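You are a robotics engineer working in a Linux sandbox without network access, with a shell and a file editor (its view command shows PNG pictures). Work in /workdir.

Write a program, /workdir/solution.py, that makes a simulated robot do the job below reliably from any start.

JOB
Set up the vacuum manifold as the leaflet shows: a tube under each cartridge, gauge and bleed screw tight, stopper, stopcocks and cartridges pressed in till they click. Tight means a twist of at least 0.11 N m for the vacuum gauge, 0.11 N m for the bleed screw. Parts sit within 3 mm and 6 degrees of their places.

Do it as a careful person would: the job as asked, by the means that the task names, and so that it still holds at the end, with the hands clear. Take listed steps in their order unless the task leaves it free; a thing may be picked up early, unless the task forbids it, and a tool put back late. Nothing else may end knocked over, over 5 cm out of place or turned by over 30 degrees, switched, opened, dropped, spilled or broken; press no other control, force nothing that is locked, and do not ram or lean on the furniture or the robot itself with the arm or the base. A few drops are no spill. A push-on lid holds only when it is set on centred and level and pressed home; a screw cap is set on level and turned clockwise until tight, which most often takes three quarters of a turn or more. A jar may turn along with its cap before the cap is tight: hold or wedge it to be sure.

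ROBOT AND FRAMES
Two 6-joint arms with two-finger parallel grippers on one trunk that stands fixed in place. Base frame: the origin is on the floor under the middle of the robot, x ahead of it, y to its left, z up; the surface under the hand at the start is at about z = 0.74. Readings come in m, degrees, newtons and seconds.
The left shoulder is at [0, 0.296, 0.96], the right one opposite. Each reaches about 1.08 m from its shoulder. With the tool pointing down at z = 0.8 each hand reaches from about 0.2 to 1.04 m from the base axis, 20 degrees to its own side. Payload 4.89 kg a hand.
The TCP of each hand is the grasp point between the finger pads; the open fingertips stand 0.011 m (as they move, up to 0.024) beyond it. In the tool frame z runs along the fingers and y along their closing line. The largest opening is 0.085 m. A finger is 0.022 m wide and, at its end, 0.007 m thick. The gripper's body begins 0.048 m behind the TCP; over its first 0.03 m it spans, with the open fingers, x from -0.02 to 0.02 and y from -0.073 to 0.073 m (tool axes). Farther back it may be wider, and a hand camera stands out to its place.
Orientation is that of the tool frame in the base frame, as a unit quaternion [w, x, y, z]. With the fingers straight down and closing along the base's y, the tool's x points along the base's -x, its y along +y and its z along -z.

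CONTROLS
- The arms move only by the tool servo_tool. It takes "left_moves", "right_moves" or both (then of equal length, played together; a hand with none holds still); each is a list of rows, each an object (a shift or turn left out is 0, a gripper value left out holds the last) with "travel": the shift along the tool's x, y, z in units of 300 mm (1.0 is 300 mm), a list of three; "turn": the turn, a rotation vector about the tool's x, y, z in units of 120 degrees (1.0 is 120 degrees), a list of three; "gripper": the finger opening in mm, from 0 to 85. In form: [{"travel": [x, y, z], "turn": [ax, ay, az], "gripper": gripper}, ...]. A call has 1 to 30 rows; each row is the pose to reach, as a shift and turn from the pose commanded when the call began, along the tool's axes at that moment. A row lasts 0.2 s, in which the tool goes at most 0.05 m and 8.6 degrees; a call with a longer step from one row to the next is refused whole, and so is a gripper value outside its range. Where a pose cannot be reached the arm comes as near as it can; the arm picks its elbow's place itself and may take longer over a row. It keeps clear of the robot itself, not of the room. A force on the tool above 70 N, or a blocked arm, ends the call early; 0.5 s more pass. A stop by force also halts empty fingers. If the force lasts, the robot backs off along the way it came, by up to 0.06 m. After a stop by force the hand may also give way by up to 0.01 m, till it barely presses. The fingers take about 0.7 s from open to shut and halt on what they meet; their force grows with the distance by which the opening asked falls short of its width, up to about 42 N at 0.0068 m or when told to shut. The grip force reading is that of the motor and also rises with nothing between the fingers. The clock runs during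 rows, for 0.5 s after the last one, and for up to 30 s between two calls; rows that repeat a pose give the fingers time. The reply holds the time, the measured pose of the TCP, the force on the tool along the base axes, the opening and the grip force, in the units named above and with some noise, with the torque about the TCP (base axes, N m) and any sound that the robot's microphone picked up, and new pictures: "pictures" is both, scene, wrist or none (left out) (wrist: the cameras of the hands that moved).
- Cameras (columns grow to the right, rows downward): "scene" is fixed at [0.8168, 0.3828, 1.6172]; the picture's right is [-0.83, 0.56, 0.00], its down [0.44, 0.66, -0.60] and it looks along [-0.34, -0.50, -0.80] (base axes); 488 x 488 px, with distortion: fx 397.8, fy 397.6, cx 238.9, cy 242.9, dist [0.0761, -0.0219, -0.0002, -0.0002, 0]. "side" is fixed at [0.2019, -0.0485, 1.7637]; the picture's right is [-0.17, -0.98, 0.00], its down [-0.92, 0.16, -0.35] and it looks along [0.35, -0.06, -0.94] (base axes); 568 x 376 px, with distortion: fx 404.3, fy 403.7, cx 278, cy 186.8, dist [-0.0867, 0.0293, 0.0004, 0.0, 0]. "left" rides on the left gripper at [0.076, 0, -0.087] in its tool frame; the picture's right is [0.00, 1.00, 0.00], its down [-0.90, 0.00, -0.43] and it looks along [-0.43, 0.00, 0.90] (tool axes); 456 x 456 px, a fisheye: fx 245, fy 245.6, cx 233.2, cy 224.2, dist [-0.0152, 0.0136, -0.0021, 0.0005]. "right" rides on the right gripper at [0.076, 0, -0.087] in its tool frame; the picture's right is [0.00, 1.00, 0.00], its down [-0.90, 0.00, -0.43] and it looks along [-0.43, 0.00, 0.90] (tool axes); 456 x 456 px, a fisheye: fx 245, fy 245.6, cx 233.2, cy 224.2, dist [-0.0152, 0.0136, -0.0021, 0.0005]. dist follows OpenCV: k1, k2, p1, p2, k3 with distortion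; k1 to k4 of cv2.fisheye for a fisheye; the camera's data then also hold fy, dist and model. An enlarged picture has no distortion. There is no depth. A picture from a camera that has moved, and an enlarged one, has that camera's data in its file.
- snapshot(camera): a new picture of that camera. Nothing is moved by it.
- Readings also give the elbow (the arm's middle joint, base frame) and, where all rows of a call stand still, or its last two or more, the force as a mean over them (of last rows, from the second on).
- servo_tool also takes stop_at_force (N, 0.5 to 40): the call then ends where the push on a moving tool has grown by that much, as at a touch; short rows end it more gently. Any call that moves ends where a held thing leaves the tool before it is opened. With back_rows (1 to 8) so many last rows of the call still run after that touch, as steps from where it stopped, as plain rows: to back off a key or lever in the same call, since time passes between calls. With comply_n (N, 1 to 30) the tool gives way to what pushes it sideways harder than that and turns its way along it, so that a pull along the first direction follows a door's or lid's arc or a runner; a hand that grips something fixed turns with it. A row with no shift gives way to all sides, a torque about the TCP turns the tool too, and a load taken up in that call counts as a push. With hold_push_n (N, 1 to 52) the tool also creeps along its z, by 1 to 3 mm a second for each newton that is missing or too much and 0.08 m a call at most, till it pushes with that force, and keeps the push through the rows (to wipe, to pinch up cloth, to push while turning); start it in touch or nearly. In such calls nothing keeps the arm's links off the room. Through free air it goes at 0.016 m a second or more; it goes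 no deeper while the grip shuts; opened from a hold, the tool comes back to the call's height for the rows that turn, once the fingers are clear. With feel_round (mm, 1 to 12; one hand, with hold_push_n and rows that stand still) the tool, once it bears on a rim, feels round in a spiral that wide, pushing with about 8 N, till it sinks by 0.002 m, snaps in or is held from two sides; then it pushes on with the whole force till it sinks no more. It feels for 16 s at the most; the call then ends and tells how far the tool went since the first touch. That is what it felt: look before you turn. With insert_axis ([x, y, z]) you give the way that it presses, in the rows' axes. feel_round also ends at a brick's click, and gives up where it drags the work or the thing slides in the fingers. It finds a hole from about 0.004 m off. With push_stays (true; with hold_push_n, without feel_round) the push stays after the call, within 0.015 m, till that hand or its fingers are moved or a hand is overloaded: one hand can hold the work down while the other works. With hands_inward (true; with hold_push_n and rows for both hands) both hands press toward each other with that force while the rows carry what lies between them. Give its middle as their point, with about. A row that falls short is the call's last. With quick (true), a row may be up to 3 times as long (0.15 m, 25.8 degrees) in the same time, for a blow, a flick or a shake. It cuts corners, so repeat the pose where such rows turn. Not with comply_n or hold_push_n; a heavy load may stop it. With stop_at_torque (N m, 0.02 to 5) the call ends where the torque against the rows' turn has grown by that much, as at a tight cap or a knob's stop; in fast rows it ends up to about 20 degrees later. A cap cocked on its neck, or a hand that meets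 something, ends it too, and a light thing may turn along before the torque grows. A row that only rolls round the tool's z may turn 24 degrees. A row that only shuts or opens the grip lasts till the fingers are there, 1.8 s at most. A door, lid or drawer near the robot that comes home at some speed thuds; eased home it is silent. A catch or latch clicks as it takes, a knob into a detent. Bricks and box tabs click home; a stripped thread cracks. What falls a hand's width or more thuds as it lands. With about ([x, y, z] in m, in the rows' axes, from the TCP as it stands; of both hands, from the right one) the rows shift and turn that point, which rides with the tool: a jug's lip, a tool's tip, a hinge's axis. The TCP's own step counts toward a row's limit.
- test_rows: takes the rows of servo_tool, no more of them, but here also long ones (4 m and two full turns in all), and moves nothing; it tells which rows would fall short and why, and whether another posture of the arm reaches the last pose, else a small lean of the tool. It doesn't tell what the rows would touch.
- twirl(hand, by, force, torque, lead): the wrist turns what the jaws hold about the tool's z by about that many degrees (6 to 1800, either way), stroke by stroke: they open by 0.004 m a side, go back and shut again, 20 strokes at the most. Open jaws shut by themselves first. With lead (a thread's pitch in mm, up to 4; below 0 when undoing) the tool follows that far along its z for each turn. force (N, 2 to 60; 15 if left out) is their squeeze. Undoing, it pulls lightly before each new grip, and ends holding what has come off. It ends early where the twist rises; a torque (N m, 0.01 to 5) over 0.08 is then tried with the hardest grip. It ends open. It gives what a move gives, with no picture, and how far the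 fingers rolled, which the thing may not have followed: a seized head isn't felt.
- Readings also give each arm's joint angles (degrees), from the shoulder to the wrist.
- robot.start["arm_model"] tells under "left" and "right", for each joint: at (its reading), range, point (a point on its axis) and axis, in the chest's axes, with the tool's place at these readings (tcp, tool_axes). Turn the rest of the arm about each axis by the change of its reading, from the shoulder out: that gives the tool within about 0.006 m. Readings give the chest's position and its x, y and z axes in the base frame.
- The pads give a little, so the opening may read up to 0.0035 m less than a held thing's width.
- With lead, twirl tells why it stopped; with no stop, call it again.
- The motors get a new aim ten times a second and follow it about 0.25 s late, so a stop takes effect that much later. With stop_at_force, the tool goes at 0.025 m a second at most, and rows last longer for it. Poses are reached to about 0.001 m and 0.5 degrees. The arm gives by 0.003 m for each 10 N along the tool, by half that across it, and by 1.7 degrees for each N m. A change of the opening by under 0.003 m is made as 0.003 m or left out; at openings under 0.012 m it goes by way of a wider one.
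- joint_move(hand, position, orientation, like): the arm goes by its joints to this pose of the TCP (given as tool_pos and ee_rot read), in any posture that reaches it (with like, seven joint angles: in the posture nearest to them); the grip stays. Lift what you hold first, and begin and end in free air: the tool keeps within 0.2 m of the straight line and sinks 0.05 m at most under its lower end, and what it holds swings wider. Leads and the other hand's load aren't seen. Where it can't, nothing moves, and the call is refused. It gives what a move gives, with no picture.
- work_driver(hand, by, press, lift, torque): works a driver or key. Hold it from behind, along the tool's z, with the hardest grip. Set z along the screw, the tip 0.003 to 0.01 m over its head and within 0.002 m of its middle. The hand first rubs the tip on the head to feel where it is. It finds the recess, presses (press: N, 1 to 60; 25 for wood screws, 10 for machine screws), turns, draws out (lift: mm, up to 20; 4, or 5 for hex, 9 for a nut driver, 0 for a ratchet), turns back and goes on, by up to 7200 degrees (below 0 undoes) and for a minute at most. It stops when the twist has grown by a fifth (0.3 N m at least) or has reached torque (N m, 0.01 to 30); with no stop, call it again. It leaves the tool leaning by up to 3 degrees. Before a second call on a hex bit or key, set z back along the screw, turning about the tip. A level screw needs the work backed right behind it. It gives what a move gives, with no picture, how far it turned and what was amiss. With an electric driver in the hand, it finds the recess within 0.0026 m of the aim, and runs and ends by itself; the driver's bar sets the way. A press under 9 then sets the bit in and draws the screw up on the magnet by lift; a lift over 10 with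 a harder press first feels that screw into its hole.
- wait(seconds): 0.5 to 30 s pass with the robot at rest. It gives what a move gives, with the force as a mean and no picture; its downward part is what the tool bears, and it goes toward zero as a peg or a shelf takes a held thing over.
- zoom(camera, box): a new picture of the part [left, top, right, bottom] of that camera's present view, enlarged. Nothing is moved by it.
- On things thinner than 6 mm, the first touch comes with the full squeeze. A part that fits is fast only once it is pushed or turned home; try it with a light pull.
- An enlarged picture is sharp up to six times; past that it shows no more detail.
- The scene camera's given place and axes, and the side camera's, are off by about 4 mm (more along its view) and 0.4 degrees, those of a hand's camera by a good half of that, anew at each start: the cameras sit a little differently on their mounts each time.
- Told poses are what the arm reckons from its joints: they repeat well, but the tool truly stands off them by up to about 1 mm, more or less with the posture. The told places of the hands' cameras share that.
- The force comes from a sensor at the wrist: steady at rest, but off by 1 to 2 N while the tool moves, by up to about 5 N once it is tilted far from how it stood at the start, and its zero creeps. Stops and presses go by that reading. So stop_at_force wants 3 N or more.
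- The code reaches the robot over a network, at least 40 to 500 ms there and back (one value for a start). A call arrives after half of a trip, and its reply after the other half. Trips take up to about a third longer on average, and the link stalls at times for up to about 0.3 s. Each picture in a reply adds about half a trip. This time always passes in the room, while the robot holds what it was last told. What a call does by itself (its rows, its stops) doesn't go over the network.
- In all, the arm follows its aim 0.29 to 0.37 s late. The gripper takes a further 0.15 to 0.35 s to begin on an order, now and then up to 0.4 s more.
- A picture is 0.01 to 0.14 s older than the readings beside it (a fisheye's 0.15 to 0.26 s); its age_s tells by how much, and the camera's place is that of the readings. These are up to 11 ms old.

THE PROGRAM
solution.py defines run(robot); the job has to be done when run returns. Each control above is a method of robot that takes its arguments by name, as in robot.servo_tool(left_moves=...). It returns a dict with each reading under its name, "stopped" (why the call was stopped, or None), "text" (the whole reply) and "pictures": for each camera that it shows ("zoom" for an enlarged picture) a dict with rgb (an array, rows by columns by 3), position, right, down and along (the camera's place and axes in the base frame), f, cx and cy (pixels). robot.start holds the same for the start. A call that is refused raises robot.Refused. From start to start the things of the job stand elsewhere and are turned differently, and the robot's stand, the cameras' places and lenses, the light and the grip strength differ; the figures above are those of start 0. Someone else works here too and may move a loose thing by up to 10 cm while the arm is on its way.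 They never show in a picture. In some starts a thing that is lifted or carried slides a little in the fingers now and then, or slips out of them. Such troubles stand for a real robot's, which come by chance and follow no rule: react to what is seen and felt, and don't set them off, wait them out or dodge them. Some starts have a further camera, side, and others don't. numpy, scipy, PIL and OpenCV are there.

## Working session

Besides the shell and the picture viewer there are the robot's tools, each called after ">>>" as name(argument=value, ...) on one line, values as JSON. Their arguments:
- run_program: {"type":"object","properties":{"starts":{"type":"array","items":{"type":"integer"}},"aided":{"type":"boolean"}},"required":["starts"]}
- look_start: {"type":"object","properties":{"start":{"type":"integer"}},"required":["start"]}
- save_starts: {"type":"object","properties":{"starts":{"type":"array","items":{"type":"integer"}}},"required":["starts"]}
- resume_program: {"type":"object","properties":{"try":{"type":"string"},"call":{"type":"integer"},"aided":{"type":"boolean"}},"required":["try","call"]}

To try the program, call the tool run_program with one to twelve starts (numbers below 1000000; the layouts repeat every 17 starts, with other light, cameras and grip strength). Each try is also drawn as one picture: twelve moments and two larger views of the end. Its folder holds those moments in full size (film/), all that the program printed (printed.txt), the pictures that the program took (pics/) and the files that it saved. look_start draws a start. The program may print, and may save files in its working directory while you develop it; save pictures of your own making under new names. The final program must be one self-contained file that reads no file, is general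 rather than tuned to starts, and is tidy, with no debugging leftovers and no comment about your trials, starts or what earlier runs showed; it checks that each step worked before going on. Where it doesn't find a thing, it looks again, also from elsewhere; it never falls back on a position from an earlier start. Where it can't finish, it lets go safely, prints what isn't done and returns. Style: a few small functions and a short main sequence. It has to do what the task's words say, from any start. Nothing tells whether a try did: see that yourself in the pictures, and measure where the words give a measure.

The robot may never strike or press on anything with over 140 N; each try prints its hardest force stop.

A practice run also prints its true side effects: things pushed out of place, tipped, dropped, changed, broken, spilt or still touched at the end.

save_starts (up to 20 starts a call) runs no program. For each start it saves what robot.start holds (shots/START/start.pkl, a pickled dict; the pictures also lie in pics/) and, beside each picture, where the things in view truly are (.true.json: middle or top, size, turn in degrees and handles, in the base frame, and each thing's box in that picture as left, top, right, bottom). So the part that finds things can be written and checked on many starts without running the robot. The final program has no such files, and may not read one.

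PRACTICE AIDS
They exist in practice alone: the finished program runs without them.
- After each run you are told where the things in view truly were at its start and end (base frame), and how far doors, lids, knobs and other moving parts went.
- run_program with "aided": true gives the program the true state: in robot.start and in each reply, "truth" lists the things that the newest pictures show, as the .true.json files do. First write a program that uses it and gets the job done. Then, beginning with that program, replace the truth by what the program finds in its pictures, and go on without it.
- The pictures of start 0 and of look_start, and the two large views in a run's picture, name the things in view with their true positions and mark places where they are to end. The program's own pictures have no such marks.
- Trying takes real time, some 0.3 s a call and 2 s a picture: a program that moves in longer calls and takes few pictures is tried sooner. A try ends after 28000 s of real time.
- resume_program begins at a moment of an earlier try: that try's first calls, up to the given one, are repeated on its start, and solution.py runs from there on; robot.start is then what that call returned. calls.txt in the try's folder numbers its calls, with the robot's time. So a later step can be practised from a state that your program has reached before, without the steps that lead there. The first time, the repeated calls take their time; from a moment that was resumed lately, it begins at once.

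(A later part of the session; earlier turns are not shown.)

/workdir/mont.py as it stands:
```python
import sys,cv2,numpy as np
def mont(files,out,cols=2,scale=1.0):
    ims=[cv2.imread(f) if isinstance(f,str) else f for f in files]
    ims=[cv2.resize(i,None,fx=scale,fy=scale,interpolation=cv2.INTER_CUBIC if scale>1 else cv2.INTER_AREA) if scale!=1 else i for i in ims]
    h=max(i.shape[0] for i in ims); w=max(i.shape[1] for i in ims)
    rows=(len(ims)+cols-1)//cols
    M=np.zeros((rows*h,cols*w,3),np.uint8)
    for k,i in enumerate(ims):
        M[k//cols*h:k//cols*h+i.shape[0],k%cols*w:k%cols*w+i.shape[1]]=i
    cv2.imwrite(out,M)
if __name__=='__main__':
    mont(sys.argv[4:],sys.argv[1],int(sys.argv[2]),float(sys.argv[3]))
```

```bash
cd /workdir && cat src/e_find.py src/f_bench.py; cat devhooks.py
```

```text
# ---------------------------------------------------------------- finding things in a picture

LOOSE, RESTING = (3, 3, 2.5, 12, 12, 15), (5, 5, 1, 0.5, 0.5, 15)
BLOBS = {"white": (9, 350, 3600), "black": (6, 70, 700)}


def middle_of(thing, frame):
    return spot(frame, *thing.middle)


def sight_fixture(view, fixture, level):
    """The score and pose of a large thing that stands on this level."""
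    best = 0, None
    centre, middle = shift(*fixture.marks[:, :3].mean(0)), view.on_level(view.middle, level)[0]
    guesses = search(view, fixture, [flat(*middle, yaw) for yaw in range(0, 360, 4)])[:3]
    guesses += [guesses[0] @ centre @ turn(Z, 180) @ inv(centre)] + [guesses[0] @ shift(x) for x in (-38, -28, 28, 38)]
    for guess in guesses:
        if view.shows(apply(guess, fixture.marks[:, :3])).mean() > 0.9:
            frame, score = fit([view], fixture, guess, ON_LEVEL, (5, 4, 2.5))
            frame, score = fit([view], fixture, frame, UPRIGHT, (2.5, 1.5, 1))
            frame = flat(*view.on_level(view.project(frame[:3, 3]), level)[0], yaw_of(frame))
            best = max(best, (score, frame), key=lambda item: item[0])
    return best


def sight_fallen(view, fixture, dropped):
    """The score and pose of a large thing that fell from this pose and may lie askew on something."""
    x, y, _ = middle_of(fixture, dropped)
    frames = [flat(x, y, TABLE + fixture.middle[2] + height, yaw_of(dropped) + yaw) @ turn(Y, pitch)
              @ shift(*-fixture.middle) for height in (50, 0, 25, 75, 100) for yaw in range(-48, 49, 4)
              for pitch in range(-20, 21, 10)]
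    fits = []
    for guess, roll in itertools.product(search(view, fixture, frames, 2)[:8], (0, 15, -15, 30, -30, 45, -45)):
        axes = guess @ shift(*fixture.middle) @ turn(X, roll)
        fits.append(fit([view], fixture, axes @ shift(*-fixture.middle), ANY_WAY, (7, 5, 4, 3, 2, 1.5, 1), axes=axes))
    frame, score = max(fits, key=lambda item: item[1])
    return score, frame


def blobs(view, paint, solids):
    """The points where patches of this paint lie on the solids."""
    least_width, least_area, most_area = BLOBS.get(paint, (3, 25, 4000))
    count, labels, _, _ = cv2.connectedComponentsWithStats(np.uint8(view.paints[paint] > 0.55))
    depth = cv2.distanceTransform(np.uint8(labels > 0), cv2.DIST_L2, 3)
    points = []
    for label in np.unique(labels[depth > 1.5]):
        patch = labels == label
        ray, point = view.rays(np.argwhere(patch).mean(0)[::-1])[0], view.eye
        for _ in range(25):
            point = point + ray * clearance([point], solids, reach=100)
        pixel = norm(point - view.eye) / view.focal
        if 2 * depth[patch].max() * pixel > least_width and least_area < patch.sum() * pixel ** 2 < most_area:
            points.append(point)
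    return points


@functools.cache
def attitudes(part):
    """The ways a part may stand, lie or lean, and whether each is one of rest on the table."""
    finned = bool(part.fin)
    ways = [(turn(Z, yaw) @ turn(Y, tilt), True) for tilt in (0, 180) for yaw in range(0, 360, 30 if finned else 360)]
    ways += [(turn(Z, yaw) @ turn(Y, part.lie) @ turn(Z, roll), True)
             for yaw in range(0, 360, 10) for roll in ((70, -70) if finned else (0,))]
    return ways + [(turn(Z, yaw) @ turn(Y, tilt) @ turn(Z, roll), False) for tilt in (25, 50, 72, 102, 125)
                   for yaw in range(0, 360, 15) for roll in ((90, 180, -90) if finned else (0,))]


def paint_template(outlines, paints, wanted):
    """A filter that answers with 1 to a part that shows just these outlines, and its top left corner."""
    corner = np.floor(np.vstack(outlines).min(0)).astype(int) - 3
    labels = np.zeros((np.vstack(outlines).max(0) - corner + 4).astype(int)[::-1], np.uint8)
    for outline, paint in zip(outlines, paints):
        hull = cv2.convexHull(np.int32((outline - corner) * 8))
        cv2.fillConvexPoly(labels, hull, wanted.index(paint) + 1 if paint in wanted else 0, shift=3)
    layers, total = [], 1e-9
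    for index, paint in enumerate(wanted, 1):
        inside = np.float32(labels == index)
        ring = cv2.dilate(inside, np.ones((3, 3), np.uint8), iterations=2) - inside
        weight = np.sqrt(inside.sum()) * (0.6 if paint == "white" else 1)
        layers.append(weight * (inside / (inside.sum() + 1e-6) - 0.7 * ring / (ring.sum() + 1e-6)))
        total += weight
    return np.float32(np.dstack(layers) / max(total, 8)), corner


def sight_part(view, part, point, reach=12, cell=1.25):
    """The score and pose of a small part that rests near this point."""
    wanted = sorted(set(part.paints) & set(view.paints))
    centre, scale = view.project(point), norm(point - view.eye) / view.focal / cell
    half = int((reach + 0.8 * part.length + 15) / cell)
    maps = cv2.GaussianBlur(np.dstack([view.paints[paint] for paint in wanted]), (0, 0), 0.4 / scale)
    maps = cv2.warpAffine(maps, np.column_stack([np.eye(2) * scale, half - scale * centre]), (2 * half, 2 * half))
    shells = [skin([solid]) - part.middle for solid in part.solids]
    guesses = []
    for spin, at_rest in attitudes(part):
        turned = [apply(spin, shell) for shell in shells]
        in_hole = STEM[2] * (spin[2, 2] > 0.99 and point[2] > TABLE + 8)
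        height = point[2] - in_hole - min(shell[:, 2].min() for shell in turned)
        middle = view.on_level(centre, height)[0]
        order = np.argsort([-norm(middle + shell.mean(0) - view.eye) for shell in turned])
        outlines = [(view.project(middle + turned[i]) - centre) * scale + half for i in order]
        template, corner = paint_template(outlines, [part.paints[i] for i in order], wanted)
        if max(template.shape) > 2 * half:
            continue
        _, match, _, place = cv2.minMaxLoc(cv2.matchTemplate(maps, template, cv2.TM_CCORR))
        guesses.append((match + 0.04 * at_rest, view.on_level(centre + (place - corner) / scale, height)[0], spin, at_rest))
    guesses.sort(key=lambda guess: -guess[0])
    found = []
    for match, middle, spin, at_rest in guesses:
        if match < max(0.3, guesses[0][0] - 0.15) or len(found) == 5:
            break
        if all(spin[:3, 2] @ other[:3, 2] < 0.9 or part.fin and spin[:3, 0] @ other[:3, 0] < 0.5 or at_rest > rested
               for _, _, other, rested in found):
            frame, score = fit([view], part, shift(*middle) @ spin @ shift(*-part.middle), RESTING if at_rest else LOOSE,
                               (3, 2, 1.2, 0.8), axes=shift(*middle))
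            found.append(((match + score + 0.04 * at_rest) / 2, frame, spin, at_rest))
    return max(found, key=lambda item: item[0], default=(0, None))[:2]
# ---------------------------------------------------------------- the bench


class Bench:
    """The two hands and what is known of the things round them.

    at holds the poses of the things that are found and not in a hand, lost the last poses of those
    that are missing. doubts are places where a part seemed to be but was not, and misses are the
    tool's poses in grasps that failed.
    """

    def __init__(self, robot):
        self.at, self.lost, self.seated, self.doubts, self.misses = {}, {}, [], [], []
        self.in_stand = list(TUBES)
        self.room = [box((200, 1500), (-900, 900), (0, 950))]
        self.hands = left, right = Hand(robot, "left", self.lost), Hand(robot, "right", self.lost)
        left.other, right.other = right, left

    def solids(self, without=None, level=TABLE):
        things = [placed(thing.solids, frame) for thing, frame in self.at.items() if thing is not without]
        return [box((100, 1500), (-900, 1500), (0, level)), *self.room, *itertools.chain(*things)]

    def hiders(self, things):
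        return [solid for thing in things if thing in self.at for solid in placed(thing.opaque, self.at[thing])]

    def seat_of(self, thing):
        return self.at[thing.seat.carrier] @ thing.seat.pose

    def update(self, thing, frame):
        """Notes a thing's pose. What is assembled moves as one, and the stand carries its tubes."""
        group = [TANK, *self.seated]
        if thing in group and thing in self.at:
            change = frame @ inv(self.at[thing])
            self.at.update({member: change @ self.at[member] for member in group})
        if thing is STAND:
            self.at.update({tube: frame @ shift(x, 0, 4) for tube, x in zip(self.in_stand[::-1], TUBE_SEATS[::-1])})
        self.at[thing] = frame

    def forget(self, thing):
        self.lost[thing] = self.at.pop(thing)
        self.doubts.append((thing, middle_of(thing, self.lost[thing])))

    def park(self, hand):
        if apart(hand.tool, hand.park) > 5:
            hand.travel(hand.park, self.solids())

    def go(self, hand, goal, gap=None):
        """Takes a hand to the goal, with the other one out of the way."""
        self.park(hand.other)
        hand.travel(goal, self.solids(), gap)

    def face(self, point, direction, distance):
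        """Takes a hand's camera to where it sees a point from about this direction. Gives that hand, if any."""
        options = []
        for hand, spin, lean in itertools.product(self.hands, range(-150, 181, 30), (0, 0.25, 0.55)):
            along = unit(np.add(direction, lean * unit((point - hand.chain.base) * (1, 1, 0))))
            tool = (frame_along(along, -X, point) @ turn(Z, spin) @ shift(z=-distance) @ turn(Y, 4)
                    @ shift(*-CAMERA[:3, 3]))
            options.append((effort(hand, tool) + 120 * lean + 200 * bool(hand.thing), hand, tool))
        near = {hand: self.solids() + hand.other.body(hand.other.park) for hand in self.hands}
        for _, hand, tool in sorted(options, key=lambda option: option[0]):
            if hand.arm_fits(tool, near[hand]) and hand.room_along([hand.chain.joints(tool)], near[hand], 85) > 20:
                self.go(hand, tool, None if hand.thing else 85)
                return hand
        return None

    def survey(self, focus, near=False):
        """Yields pictures of the table: from above, nearest to the focus first, then from the sides."""
        middle = self.at[PLATE][:3, 3] if PLATE in self.at else np.array([730, -330, TABLE])
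        rows = (-90, 110, 310, 500) if PLATE in self.at else (0, 200)
        shots = [(focus, -Z, 300, 370)] * near
        for columns, direction in (((-150, 100), -Z), ((-300, -30, 230), (0.2, 0.3, -1)), ((-150, 100), (0.4, -0.3, -1))):
            places = sorted((middle + (x, y, 0) for x in columns for y in rows), key=lambda place: norm(place - focus))
            shots += [(place, direction, 400, 470) for place in places]
        for place, direction, distance, width in shots:
            hand = self.face(place, direction, distance)
            if hand:
                yield hand.look(place, width)


def effort(hand, tool):
    """A cost for how far a pose is from the hand's present one and from its own side."""
    return 0.15 * angle_between(hand.tool, tool) + 0.03 * apart(hand.tool, tool) + 0.05 * apart(hand.park, tool)


def below(point):
    return np.array([point[0], point[1], TABLE])


def calibrate(bench):
    """Finds how each camera sits on its mount from the look of its own finger pads."""
    for hand in bench.hands:
        hand.travel(hand.park, bench.solids(), gap=50)
        hand.stay(3)
        view = hand.look(spot(hand.tool, z=5), 80)
        view.hand_solids = []
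        frame, score = max((fit([view], Pads(), hand.tool @ shift(*guess), (9, 9, 9, 0, 0, 0), (4, 3, 2, 1.2, 0.8, 0.5, 0.4))
                            for guess in itertools.product((0, -4, 4), (0, -4, 4), (0, -6, 6))), key=lambda item: item[1])
        if score > 0.45:
            hand.eye = spot(inv(frame), *view.eye)
        note('mount', hand.eye, float(score))  # DEV


def find_fixtures(bench, wanted, focus, near=False):
    """Looks over the table until all these large things are found."""
    wanted = list(wanted)
    for count, view in enumerate(bench.survey(focus, near)):
        for fixture in list(wanted):
            model = tube_stand(len(bench.in_stand)) if fixture is STAND else fixture
            score, frame = sight_fixture(view, model, bench.at[fixture][2, 3] if fixture in bench.seated else TABLE)
            if score < model.sure + 0.15 and fixture in bench.lost and count < 5:
                score, frame = max((score, frame), sight_fallen(view, model, bench.lost[fixture]), key=lambda s: s[0])
            note('sight', fixture.name, float(score), frame is not None and brief(frame))  # DEV
            if score > model.sure:
                wanted.remove(fixture)
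                bench.update(fixture, frame)
        if not wanted:
            return
    raise Trouble(f"the {wanted[0].name} was not found")


def sightings(bench, view, parts):
    """The small parts that a picture seems to show, each as score, part and pose."""
    fixed = [thing for thing in bench.at if thing not in parts]
    ground = [box((0, 2000), (-2000, 2000), (0, TABLE)), *bench.room, *bench.hiders(fixed)]
    known = bench.hiders(thing for thing in fixed if isinstance(thing, Part))
    known += [solid for fixture, marks in LOOKALIKES.items() if fixture in bench.at for solid in placed(marks, bench.at[fixture])]
    found = []
    for paint in view.paints:
        suspects = [part for part in parts if paint in part.paints and (paint != "white" or part in (GAUGE, *TUBES))]
        for point in blobs(view, paint, ground) if suspects else ():
            on_room = clearance([point], bench.room) < 3 and point[2] > TABLE + (40 if paint in HUES else 12)
            if on_room or clearance([point], known) < 4 or view.covered(point[None], view.hand_solids)[0]:
                continue
            for part in suspects:
                score, frame = sight_part(view, part, point)
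                if score > 0:
                    doubts = sum(part is other and norm(middle_of(part, frame) - place) < 12 for other, place in bench.doubts)
                    found.append((score - 0.25 * (1 + unit(point - view.eye)[2]) - 0.06 * doubts, part, frame))
    taken = []
    for score, part, frame in sorted(found, key=lambda item: -item[0]):
        if clearance([middle_of(part, frame)], taken) > 5:
            taken += placed(part.solids, frame)
            note('  sight', part.name, float(score), brief(frame))  # DEV
            yield score, part, frame


def find_parts(bench, wanted, focus, near=False):
    """Looks over the table until these small parts are surely found, or for a while if the first one is."""
    held = [hand.thing for hand in bench.hands]
    parts = [part for part in dict.fromkeys([*wanted, *FITTINGS]) if part not in bench.seated + held]
    best = {part: 0.66 if part in bench.at else 0.52 for part in parts}
    for count, view in enumerate(bench.survey(focus, near), 1):
        for score, part, frame in list(sightings(bench, view, parts)):
            if score > best[part]:
                best[part], bench.at[part] = score, frame
        if all(best[part] >= 0.66 for part in wanted) or count >= 6 and wanted[0] in bench.at:
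            return
    raise Trouble(f"the {wanted[0].name} was not found")


def find(bench, thing):
    """Finds a thing that is missing. A part that fell right over a hole is looked for in that first."""
    last = bench.lost.get(thing, bench.at[PLATE])
    if isinstance(thing, Fixture):
        return find_fixtures(bench, [thing], below(middle_of(thing, last)), near=True)
    if thing in bench.in_stand:
        return find_fixtures(bench, [STAND], bench.at[STAND][:3, 3], near=True)
    holes = [bench.seat_of(thing)] + [bench.at[STAND] @ shift(x, 0, 4) for x in TUBE_SEATS if thing in TUBES]
    for hole in holes:
        if norm((last - hole)[:2, 3]) < 10 and last[2, 3] > hole[2, 3] + 1:
            bench.at[thing] = pose(last[:3, :3], hole[:3, 3])
            return None
    return find_parts(bench, [thing], below(middle_of(thing, last)), near=thing in bench.lost)


def find_everything(bench):
    find_fixtures(bench, [PLATE], np.array([830, -400, TABLE]))
    bench.room = surroundings(bench.at[PLATE])
    find_fixtures(bench, [PLATE], bench.at[PLATE][:3, 3], near=True)
    plate = bench.at[PLATE]
    bench.room = surroundings(plate)
    find_fixtures(bench, [TANK, RACK, LID, STAND], plate[:3, 3] + (0, 330, 0))
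    find_fixtures(bench, [STAND], bench.at[STAND][:3, 3], near=True)
    find_parts(bench, FITTINGS, plate[:3, 3])
import pickle, base64, time, traceback, re
np.set_printoptions(precision=2, suppress=True, linewidth=200)
STATE=None
_S={'t':0,'n':0,'pic':0}
def _log(s):
    with open('log.txt','a') as f: f.write(s+'\n')
def note(*a):
    _log('## '+' '.join(('%.2f'%x if isinstance(x,float) else str(x)) for x in a))
def brief(T):
    return '(%.1f %.1f %.1f yaw %.1f tilt %.1f)'%(*T[:3,3],yaw_of(T),np.degrees(np.arccos(np.clip(T[2,2],-1,1))))
def trace(hand,control,args,reply):
    _S['n']+=1; _S['t']=reply['time_s']
    a={k:(len(v) if k.endswith('_moves') else v) for k,v in args.items()}
    extra=[l for l in reply['text'].split('\n') if not re.match(r'(time_s|left_|right_|chest|left joints allow|right joints allow)',l) and l.strip()]
    _log('%d %.1fs %s %s %s -> %s gap %.1f F%s T%s %s %s'%(_S['n'],reply['time_s'],hand.name[0],control[:5],' '.join('%s=%s'%(k.replace('left_','').replace('right_',''),v) for k,v in a.items()),brief(hand.tool),hand.gap,hand.force.round(1),hand.torque.round(2),reply['stopped'] or '',' | '.join(extra)[:400]))
def keep(view,picture):
    _S['n']+=1; _S['pic']+=1; view.number=_S['n']
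    _log('%d zoom %s f=%.0f'%(_S['n'],view.hand.name[0],view.focal))
    with open('views.pkl','ab') as f: pickle.dump(dict(n=_S['n'],hand=view.hand.name,distance=view.distance,tool=view.hand.tool,gap=view.hand.gap,eye=view.hand.eye,told=view.told,other=(view.hand.other.tool,view.hand.other.gap)),f)
STOP=None
def delta(axes,a,b):
    "b against a in axes"
    d=inv(axes)@b@inv(a)@axes
    return 'd[%.1f %.1f %.1f | %.1f %.1f %.1f]'%(*d[:3,3],*Rotation.from_matrix(d[:3,:3]).as_rotvec(degrees=True))
def show(views,thing,frame):
    with open('fits.pkl','ab') as f: pickle.dump(dict(views=[v.number for v in views],thing=thing.name,frame=frame),f)
def _things(): return {t.name:t for t in [TANK,RACK,LID,PLATE,STAND,*TUBES,*FITTINGS]}
def checkpoint(bench,thing):
    st=dict(n=_S['n'],at={t.name:f for t,f in bench.at.items()},lost={t.name:f for t,f in bench.lost.items()},seated=[t.name for t in bench.seated],mount=[h.eye for h in bench.hands])
    pickle.dump(st,open('state_%s.pkl'%thing.name.replace(' ','_'),'wb'))
    note('=====',thing.name,'call',_S['n'],'t',float(_S['t']))
    if STOP==thing.name: raise Trouble('dev stop')
def restore(bench):
    if not STATE: return False
    st=pickle.loads(base64.b64decode(STATE)); T=_things(); _S['n']=st['n']+3
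    bench.at={T[n]:f for n,f in st['at'].items()}; bench.lost.update({T[n]:f for n,f in st.get('lost',{}).items()})
    bench.seated=[T[n] for n in st['seated']]; bench.in_stand=[t for t in TUBES if t not in bench.seated]
    for h,m in zip(bench.hands,st['mount']): h.eye=m
    bench.room=surroundings(bench.at[PLATE]); return True
_calibrate,_find_everything=calibrate,find_everything
def calibrate(bench):
    if not restore(bench): _calibrate(bench)
def find_everything(bench):
    if not STATE: _find_everything(bench)
def print(*a):
    import builtins
    if a and (str(a[0]).startswith(('Not done','Stopped'))): builtins.print(*a)
    note('PRINT',*a) if a and str(a[0]).startswith(('Not done','Stopped')) else None
```

```bash
cd /workdir && cp -r src src_ctx7 && ./tr 028 2>&1 | cut -c1-220 | head -150
```

```text
S9 (L9): rack: ~ caught on its way in@67 x9
S10 (L10): lid: ~ gone@159 | gauge: ~ gone@187, ~ is not tight@226 | bleed screw: ~ is not tight@260 | green stopcock: fingers did not close on ~@394
S11 (L11): rack: tank gone@43 | bleed screw: ~ slipped@231 x2 | red stopcock: no grasp reaches ~@440 x2 | yellow stopcock: fingers did not close on ~@543, ~ does not sit right@578 | blue stopcock: fingers did not close o
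S12 (L12): gauge: ~ is not tight@210 | bleed screw: ~ gone@227 x2, ~ is not tight@284 | purple cartridge: left arm has no free way@662 x12
S13 (L13): gauge: ~ is not tight@197 | bleed screw: ~ caught on its way in@232, ~ is not tight@244, lid was not found@313 x3, ~ gone@442 x6 | stopper: lid was not found@576 x9
S14 (L14): gauge: left arm has no free way@186 x3, ~ gone@201 | bleed screw: ~ is not tight@261 | stopper: fingers did not close on ~@284, ~ gone@292 | green cartridge: ~ did not click@651, ~ gone@655, ~ was not found@72
S15 (L15): gauge: ~ is not tight@235 | bleed screw: ~ is not tight@272 | purple stopcock: ~ is not seen in other hand@634, ~ caught on its way in@657, ~ did not click@671, ~ gone@676 | blue cartridge: ~ did not click@844
S16 (L16): rack: ~ gone@47, ~ does not sit right@87, ~ caught on its way in@127 | lid: ~ gone@253 | bleed screw: ~ slipped@315, fingers did not close on ~@339, ~ caught on its way in@372 x4, ~ is not tight@420, ~ slipped
S18 (L1): tube 4: ~ slipped@139 | gauge: ~ is not tight@250 | bleed screw: ~ is not tight@286 | red stopcock: ~ is not seen in other hand@354 x3 | red cartridge: left arm has no free way@561 x3 | blue cartridge: left arm
S19 (L2): gauge: ~ is not tight@218 | bleed screw: ~ is not tight@251 | stopper: ~ gone@268 x9 | red stopcock: fingers did not close on ~@534 | yellow stopcock: ~ gone@575 | red cartridge: ~ did not click@773
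S20 (L3): gauge: ~ is not tight@196 | bleed screw: ~ is not tight@236 | stopper: ~ gone@253 | blue stopcock: ~ gone@422 x3, no grasp reaches ~@482 x9 | green cartridge: ~ gone@813 x2, no grasp reaches ~@864 x2, ~ gone@89
S21 (L4): gauge: fingers did not close on ~@204 x2, ~ gone@227 | bleed screw: ~ is not tight@289 | green stopcock: ~ gone@435
```

```bash
cd /workdir && cat lg cx tr; grep -h "pressed.*stopper\|touch stopper\|felt stopper" runs/028_*/log.txt | head -60
```

```text
#!/usr/bin/env python3
"lg run [from-regex] [n] [width] ; env S=1 keeps sightings, N=1 notes only"
import sys,re,os
a=sys.argv[1:]+['']*4; L=open(f'/workdir/runs/{a[0]}/log.txt').read().split('\n')
if a[1]: L=L[next(i for i,l in enumerate(L) if re.search(a[1],l)):]
out=[]
for l in L:
    if ' zoom ' in l[:12] and not os.environ.get('Z'): continue
    if l.startswith('##   sight') and not os.environ.get('S'): continue
    if os.environ.get('N') and not l.startswith('##'): continue
    l=re.sub(r'head pan[^|]*\|?','',l).replace('np.float64','').replace('stopped in row','STOP').replace('stop_at_force','saf').replace(' servo moves=',' n').replace('yaw ','').replace('tilt ','').replace('the commanded pose is now the measured one','')
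    l=re.sub(r' \((left|right) hand\): the force on the tool changed by as much as.*?(\||$)',' force |',l)
    l=re.sub(r' T\[[^\]]*\]',lambda m:m.group(0) if os.environ.get('T') else '',l); l=re.sub(r' +',' ',l)
    out.append(l[:int(a[3] or 200)])
print('\n'.join(out[:int(a[2] or 1000)]))
#!/usr/bin/env python3
"cx run regex before after [max] : context of each match in the compact log"
import sys,re,subprocess
run,rx,b,a=sys.argv[1:5]; mx=int(sys.argv[5]) if len(sys.argv)>5 else 99
L=subprocess.run(['/workdir/lg',run,'','100000','170'],capture_output=True,text=True).stdout.split('\n')
n=0
for i,l in enumerate(L):
    if re.search(rx,l):
        n+=1
        if n>mx: break
        print('\n'.join(L[max(0,i-int(b)):i+int(a)+1])); print('--')
#!/usr/bin/env python3
"tr RUNNUMBER [starts] : troubles per step"
import sys,glob,re,itertools
for d in sorted(glob.glob(f'/workdir/runs/{sys.argv[1]}_start*'),key=lambda p:int(p.split('start')[-1])):
    s=d.split('start')[-1]
    if sys.argv[2:] and s not in sys.argv[2:]: continue
    step='start'; out=[]; n=0
    for l in open(d+'/log.txt'):
        m=re.match(r'## ===== (.*) call (\d+)',l)
        if m: step=m.group(1)
        if l[0].isdigit(): n=l.split()[0]
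        if l.startswith('## TROUBLE'): out.append((step,l[11:].strip().replace('the '+step,'~').replace('the ','').replace(' from fingers','').replace(' is not where it was',' gone'),n))
    txt=[]
    for st,g in itertools.groupby(out,key=lambda o:o[0]):
        txt.append(st+': '+', '.join((lambda L:f'{k}@{L[0][2]}'+(f' x{len(L)}' if len(L)>1 else ''))(list(gg)) for k,gg in itertools.groupby(g,key=lambda o:o[1])))
    print(f'S{s} (L{int(s)%17}):',' | '.join(txt))
## touch stopper 6.40
## felt stopper -0.60 d[0.0 0.3 0.6 | -0.1 -0.4 0.1]
## pressed stopper 18 -1.70 True
## touch stopper 6.74
## felt stopper -0.86 d[0.1 -1.8 0.9 | -0.0 -0.1 -0.1]
## pressed stopper 18 -1.16 False
## pressed stopper 26 -6.86 True
## touch stopper 0.67
## pressed stopper 18 0.37 False
## pressed stopper 26 -0.53 True
## touch stopper 0.95
## pressed stopper 18 0.55 False
## pressed stopper 26 -3.15 True
## touch stopper -0.35
## pressed stopper 18 -1.35 False
## pressed stopper 26 -4.15 True
## touch stopper 0.50
## pressed stopper 18 0.20 False
## pressed stopper 26 -3.20 True
## touch stopper 1.09
## pressed stopper 18 0.59 False
## pressed stopper 26 -3.31 True
## touch stopper 6.16
## felt stopper -0.44 d[0.4 -0.1 0.4 | 0.0 -0.3 0.3]
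## pressed stopper 18 -0.74 False
## pressed stopper 26 -2.14 True
```

```bash
cd /workdir && N=1 S=1 ./lg 028_start19 "===== stopper" 60 170
```

```text
## ===== stopper call 264 t 725.40
## plan stopper right seat w 13 room 15.12 (783.1 -171.8 777.2 135.0 179.9)
## measure stopper 0.13 0.12 0.21 0.23 (775.6 -212.4 745.8 93.4 90.0) was (783.0 -171.8 740.0 -0.0 0.1)
## TROUBLE the stopper is not where it was
## sight red stopcock 0.76 (893.8 -149.4 746.6 -30.8 90.0)
## sight green cartridge 0.70 (953.8 -61.0 745.3 -158.7 86.3)
## sight red cartridge 0.46 (896.7 -151.1 739.4 -135.2 44.3)
## sight stopper 0.43 (1030.9 -216.5 746.5 -105.7 90.0)
## sight stopper 0.35 (703.2 -464.7 746.5 177.0 90.0)
## sight stopper 0.34 (676.8 -177.8 851.7 21.1 90.0)
## sight stopper 0.33 (923.0 -89.1 740.0 -0.0 0.0)
## sight red stopcock 0.77 (893.8 -149.1 746.5 -29.4 90.0)
## sight red cartridge 0.70 (744.1 -487.9 747.7 170.9 87.3)
## sight blue stopcock 0.70 (620.8 -559.6 746.5 150.6 90.1)
## sight yellow cartridge 0.68 (456.4 -244.6 746.4 37.1 86.9)
## sight green cartridge 0.68 (954.2 -60.5 745.7 -158.7 86.4)
## sight blue cartridge 0.67 (483.7 -371.1 747.3 19.7 87.4)
## sight stopper 0.62 (778.6 -440.6 740.5 147.9 40.4)
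## sight purple stopcock 0.59 (465.5 -154.7 739.4 118.9 21.5)
## sight purple stopcock 0.56 (741.3 -451.5 740.0 18.3 0.1)
## sight green stopcock 0.53 (781.5 -476.4 739.0 13.9 15.5)
## sight stopper 0.52 (1024.8 -158.7 750.3 67.6 90.1)
## sight purple cartridge 0.49 (726.2 -477.1 740.0 74.5 20.7)
## sight red cartridge 0.47 (877.2 -185.8 741.0 89.3 20.1)
## sight green cartridge 0.44 (739.4 -543.7 742.7 89.3 29.7)
## sight stopper 0.42 (679.0 -179.6 851.8 -86.0 90.0)
## sight red stopcock 0.76 (893.9 -149.8 746.5 -31.4 90.0)
## sight green cartridge 0.62 (954.1 -61.9 747.1 -159.2 87.3)
## sight red cartridge 0.46 (873.6 -191.0 740.7 76.0 46.7)
## sight blue cartridge 0.42 (541.8 -360.1 738.9 46.2 48.0)
## sight yellow stopcock 0.75 (400.0 -178.9 746.3 -57.8 90.0)
## sight blue cartridge 0.72 (486.2 -371.3 747.9 19.0 87.7)
## sight red stopcock 0.71 (893.1 -150.2 746.6 -30.6 90.1)
## sight yellow cartridge 0.70 (457.9 -245.4 748.5 36.0 87.6)
## sight purple cartridge 0.65 (498.1 -178.9 747.5 141.4 87.4)
## sight red cartridge 0.42 (866.6 -186.5 739.2 134.5 22.8)
## sight yellow cartridge 0.39 (431.4 -181.9 790.1 14.9 124.7)
## sight stopper 0.38 (645.6 -159.3 855.9 -147.2 90.0)
## sight red cartridge 0.73 (746.3 -486.5 748.2 171.4 87.5)
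## sight purple stopcock 0.72 (738.4 -436.2 746.5 9.7 90.0)
## sight blue stopcock 0.67 (622.4 -558.7 746.4 149.8 90.0)
## sight blue stopcock 0.64 (538.0 -344.3 733.8 -131.7 25.5)
## sight green stopcock 0.63 (785.7 -459.7 746.6 -20.4 90.0)
## sight blue cartridge 0.54 (542.6 -345.4 740.2 -73.5 24.3)
## sight stopper 0.50 (672.0 -175.6 851.1 -61.1 44.1)
## sight green cartridge 0.46 (733.4 -475.3 740.0 -0.0 1.5)
## sight stopper 0.42 (529.5 -369.4 746.4 -111.6 90.0)
## sight blue cartridge 0.38 (639.3 -516.6 740.4 -75.4 22.6)
## sight yellow cartridge 0.72 (458.4 -246.1 746.5 37.8 87.0)
## sight yellow stopcock 0.69 (401.5 -179.0 746.4 -58.7 90.0)
## sight purple cartridge 0.67 (499.4 -178.3 748.2 141.1 87.5)
## sight blue cartridge 0.65 (490.8 -370.5 747.2 28.5 74.6)
## sight blue stopcock 0.60 (557.6 -353.0 746.6 -75.3 90.0)
## sight stopper 0.36 (602.5 241.4 766.5 -47.7 132.8)
## sight stopper 0.31 (583.6 -322.6 746.5 59.6 90.0)
## plan stopper right shift w 13 room 2.36 (771.9 -435.4 778.2 -37.8 175.4)
## measure stopper 0.31 0.34 0.26 0.26 (780.3 -443.2 746.0 149.8 40.4) was (778.6 -440.6 740.5 147.9 40.4)
## TROUBLE the stopper is not where it was
## sight purple stopcock 0.80 (738.1 -437.1 746.7 9.6 90.0)
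## sight red cartridge 0.75 (746.6 -487.6 749.2 171.6 87.4)
```

```bash
cd /workdir && cat mfits.py; N=1 ./lg 028_start15 "===== stopper" 25 170
```

```text
"""python3 mfits.py run:n,n run:n ... : fits of several runs on one sheet; env K=scale, R=1 raw too"""
from dev import *
import os
T=things(); ims=[]; K=float(os.environ.get('K',.8))
for arg in sys.argv[1:]:
    run,ns=arg.split(':'); run='runs/'+run; V={v.n:v for v in runviews(run)}
    F=[]; f=open(run+'/fits.pkl','rb')
    while True:
        try: F.append(pickle.load(f))
        except EOFError: break
    for n in map(int,ns.split(',')):
        v=V[n]; items=[(T[r['thing']],r['frame']) for r in F if n in r['views']]
        for it in ([items,[]] if os.environ.get('R') else [items]):
            im=draw(v,it,K,.75); im=cv2.resize(im,(int(456*K),)*2); cv2.putText(im,run.split('start')[1]+':'+str(n),(5,20),0,.7,(0,255,255),2); ims.append(im)
sheet('v/a.png',ims,min(len(ims),int(1850/456/K)))
## ===== stopper call 285 t 953.80
## plan stopper right shift w 25 room 12.37 (932.2 -435.3 767.1 127.3 155.0)
## measure stopper 0.67 0.67 0.67 0.67 (925.3 -445.2 745.3 -74.5 90.0) was (925.4 -447.0 746.5 -72.8 90.0)
## plan stopper right shift w 25 room 13.96 (932.9 -434.4 765.7 125.6 168.0)
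## plan stopper right shift w 25 room 28.37 (664.9 -303.5 765.3 35.5 180.0)
## measure stopper 0.68 0.67 0.68 0.67 (660.6 -291.6 746.3 35.5 90.0) was (657.6 -293.3 746.5 35.5 90.0)
## plan stopper right shift w 25 room 28.70 (667.8 -301.8 765.1 35.5 180.0)
## plan stopper right shift w 25 room 28.37 (664.9 -303.5 765.3 35.5 180.0)
## measure stopper 0.69 0.66 0.69 0.66 (656.8 -294.7 747.3 35.6 90.0) was (657.7 -293.3 746.5 35.5 90.0)
## plan stopper right shift w 25 room 28.99 (664.1 -304.9 766.1 35.6 180.0)
## plan stopper right shift w 25 room 28.36 (664.9 -303.5 765.3 35.6 180.0)
## measure stopper 0.66 0.64 0.66 0.64 (659.9 -292.7 746.5 35.8 90.0) was (657.6 -293.3 746.5 35.6 90.0)
## plan stopper right shift w 25 room 29.17 (667.2 -302.8 765.3 35.8 180.0)
## plan stopper right shift w 25 room 28.36 (664.9 -303.5 765.3 35.8 180.0)
## measure stopper 0.69 0.67 0.69 0.67 (655.1 -295.7 746.1 101.9 90.0) was (657.6 -293.3 746.5 -144.2 90.0)
## plan stopper right shift w 25 room 28.84 (662.4 -305.9 764.9 35.5 180.0)
## plan stopper right shift w 25 room 28.37 (664.9 -303.5 765.3 35.5 180.0)
## measure stopper 0.66 0.65 0.66 0.65 (658.9 -292.6 745.3 82.4 90.0) was (657.7 -293.3 746.5 35.5 90.0)
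## plan stopper right shift w 25 room 28.18 (666.1 -302.8 764.1 35.4 180.0)
## plan stopper right shift w 25 room 28.37 (664.9 -303.5 765.3 35.4 180.0)
## measure stopper 0.69 0.67 0.69 0.67 (657.0 -294.2 747.0 35.2 90.0) was (657.7 -293.3 746.5 35.4 90.0)
## plan stopper right shift w 25 room 28.73 (664.2 -304.4 765.8 35.2 180.0)
## plan stopper right shift w 25 room 28.37 (664.9 -303.5 765.3 35.2 180.0)
## measure stopper 0.68 0.68 0.68 0.68 (659.1 -292.5 746.7 35.4 90.0) was (657.7 -293.3 746.5 35.2 90.0)
## plan stopper right shift w 25 room 28.53 (666.3 -302.7 765.5 35.4 180.0)
```

```bash
cd /workdir && cat t_plan.py dev.py; ls runs/028_start15
```

```text
from dev import *
import sys,time
def note(*a): print(*[('%.2f'%x if isinstance(x,float) else x) for x in a])
import dev; dev.note=note
T=things()
for S,n in ((3,'green cartridge'),(3,'blue stopcock'),(7,'green cartridge'),(2,'stopper'),(2,'red stopcock'),(5,'purple stopcock'),(0,'green stopcock'),(3,'bleed screw'),(6,'purple cartridge')):
    b=loadstate(f'runs/023_start{S}/state_{n.replace(" ","_")}.pkl',S)
    c=T[n]
    t=time.time(); h,g=choose_grasp(b,c); t1=time.time(); choose_drag(b,c); print('   ',S,n,brief(b.at[c]),'%.1fs %.1fs'%(t1-t,time.time()-t1))
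import glob,json,pickle,time,sys
import numpy as np, cv2
from mont import mont
np.set_printoptions(precision=2,suppress=True,linewidth=170)
def keep(*a): pass
def trace(*a): pass
def note(*a): pass
for f in sorted(glob.glob('/workdir/src/[a-y]_*.py')): exec(compile(open(f).read(),f,'exec'))
class FakeHand:
    def __init__(s): s.eye=CAMERA[:3,3]; s.tool=np.eye(4); s.gap=85; s.load=[]
def loadview(path,hand=None):
    path=path.replace('.png','').replace('.json','')
    c=json.load(open(path+'.json')); c['rgb']=cv2.imread(path+'.png')[:,:,::-1].copy()
    if hand is None: hand=FakeHand(); hand.tool=shift(*(np.array(c['position'])*1000-CAMERA[:3,3]))
    v=View(c,hand,(c['position'][2]*1000-745)/max(.3,-c['along'][2])); v.raw=c['rgb']; return v
def draw(v,items,scale=1.0,gamma=0.7):
    im=np.ascontiguousarray((255*(v.raw[:,:,::-1]/255.)**gamma).astype(np.uint8))
    im=cv2.resize(im,None,fx=scale,fy=scale,interpolation=cv2.INTER_CUBIC)
    for model,T,*col in items:
        for u in v.project(apply(T,model.edges(v,T)[:,:3])):
            u=(u+.5)*scale-.5
            if np.abs(u).max()<5000: cv2.circle(im,(int(u[0]*16),int(u[1]*16)),12,col[0] if col else (255,0,255),-1,cv2.LINE_AA,4)
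    return im
def truth(s):
    out={}
    for f in glob.glob(f'/workdir/shots/{s%17}/pics/*.true.json'):
        for t in json.load(open(f))['things']: out[(t['name'],tuple(t['centre']))]=t
    return list(out.values())
def runviews(run):
    """views of a try, with the tool, gap and mount error they were taken with"""
    out=[]; f=open(run+'/views.pkl','rb'); files=sorted(glob.glob(run+'/pics/*_zoom.png'),key=lambda p:int(p.split('/')[-1].split('_')[0])); recs=[]
    while True:
        try: recs.append(pickle.load(f))
        except EOFError: break
    files=files[-len(recs):] if len(files)>len(recs) else files
    for r,p in zip(recs,files):
        h=FakeHand(); h.name=r['hand']; h.eye=r['eye']; h.tool=r['tool']; h.gap=r['gap']
        v=loadview(p,h); v.tool=r['tool']; v.gap=r['gap']; v.n=r['n']; v.distance=r.get('distance',v.distance); v.other=r['other']; v.path=p; h.tool=v.tool
        assert np.abs(v.told-r['told']).max()<0.2,(p,r['n'])
        out.append(v)
    return out
def sheet(path,ims,cols):
    h,w=ims[0].shape[:2]; rows=-(-len(ims)//cols); out=np.zeros((rows*h,cols*w,3),np.uint8)
    for i,im in enumerate(ims): out[i//cols*h:i//cols*h+h,i%cols*w:i%cols*w+w]=im
    cv2.imwrite(path,out)
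def brief(T):
    return '(%.1f %.1f %.1f yaw %.1f tilt %.1f)'%(*T[:3,3],yaw_of(T),np.degrees(np.arccos(np.clip(T[2,2],-1,1))))
class FakeRobot:
    def __init__(s,start): s.start=pickle.load(open(f'/workdir/shots/{start%17}/start.pkl','rb'))
def fakebench(start=0):
    b=Bench(FakeRobot(start))
    for h in b.hands: h.tool=h.park.copy()
    return b
def things(): return {t.name:t for t in [TANK,RACK,LID,PLATE,STAND,*TUBES,*FITTINGS]}
def loadstate(path,start=0):
    st=pickle.load(open(path,'rb')); T=things(); b=fakebench(start)
    b.at={T[n]:f for n,f in st['at'].items()}; b.seated=[T[n] for n in st['seated']]; b.room=surroundings(b.at[PLATE]); return b
calls.txt
film
film.png
fits.pkl
log.txt
pics
printed.txt
solution.py
state_bleed_screw.pkl
state_blue_cartridge.pkl
state_blue_stopcock.pkl
state_gauge.pkl
state_green_cartridge.pkl
state_green_stopcock.pkl
state_lid.pkl
state_purple_cartridge.pkl
state_purple_stopcock.pkl
state_rack.pkl
state_red_cartridge.pkl
state_red_stopcock.pkl
state_stopper.pkl
state_tube_1.pkl
state_tube_2.pkl
state_tube_3.pkl
state_tube_4.pkl
state_tube_5.pkl
state_yellow_cartridge.pkl
state_yellow_stopcock.pkl
views.pkl
```

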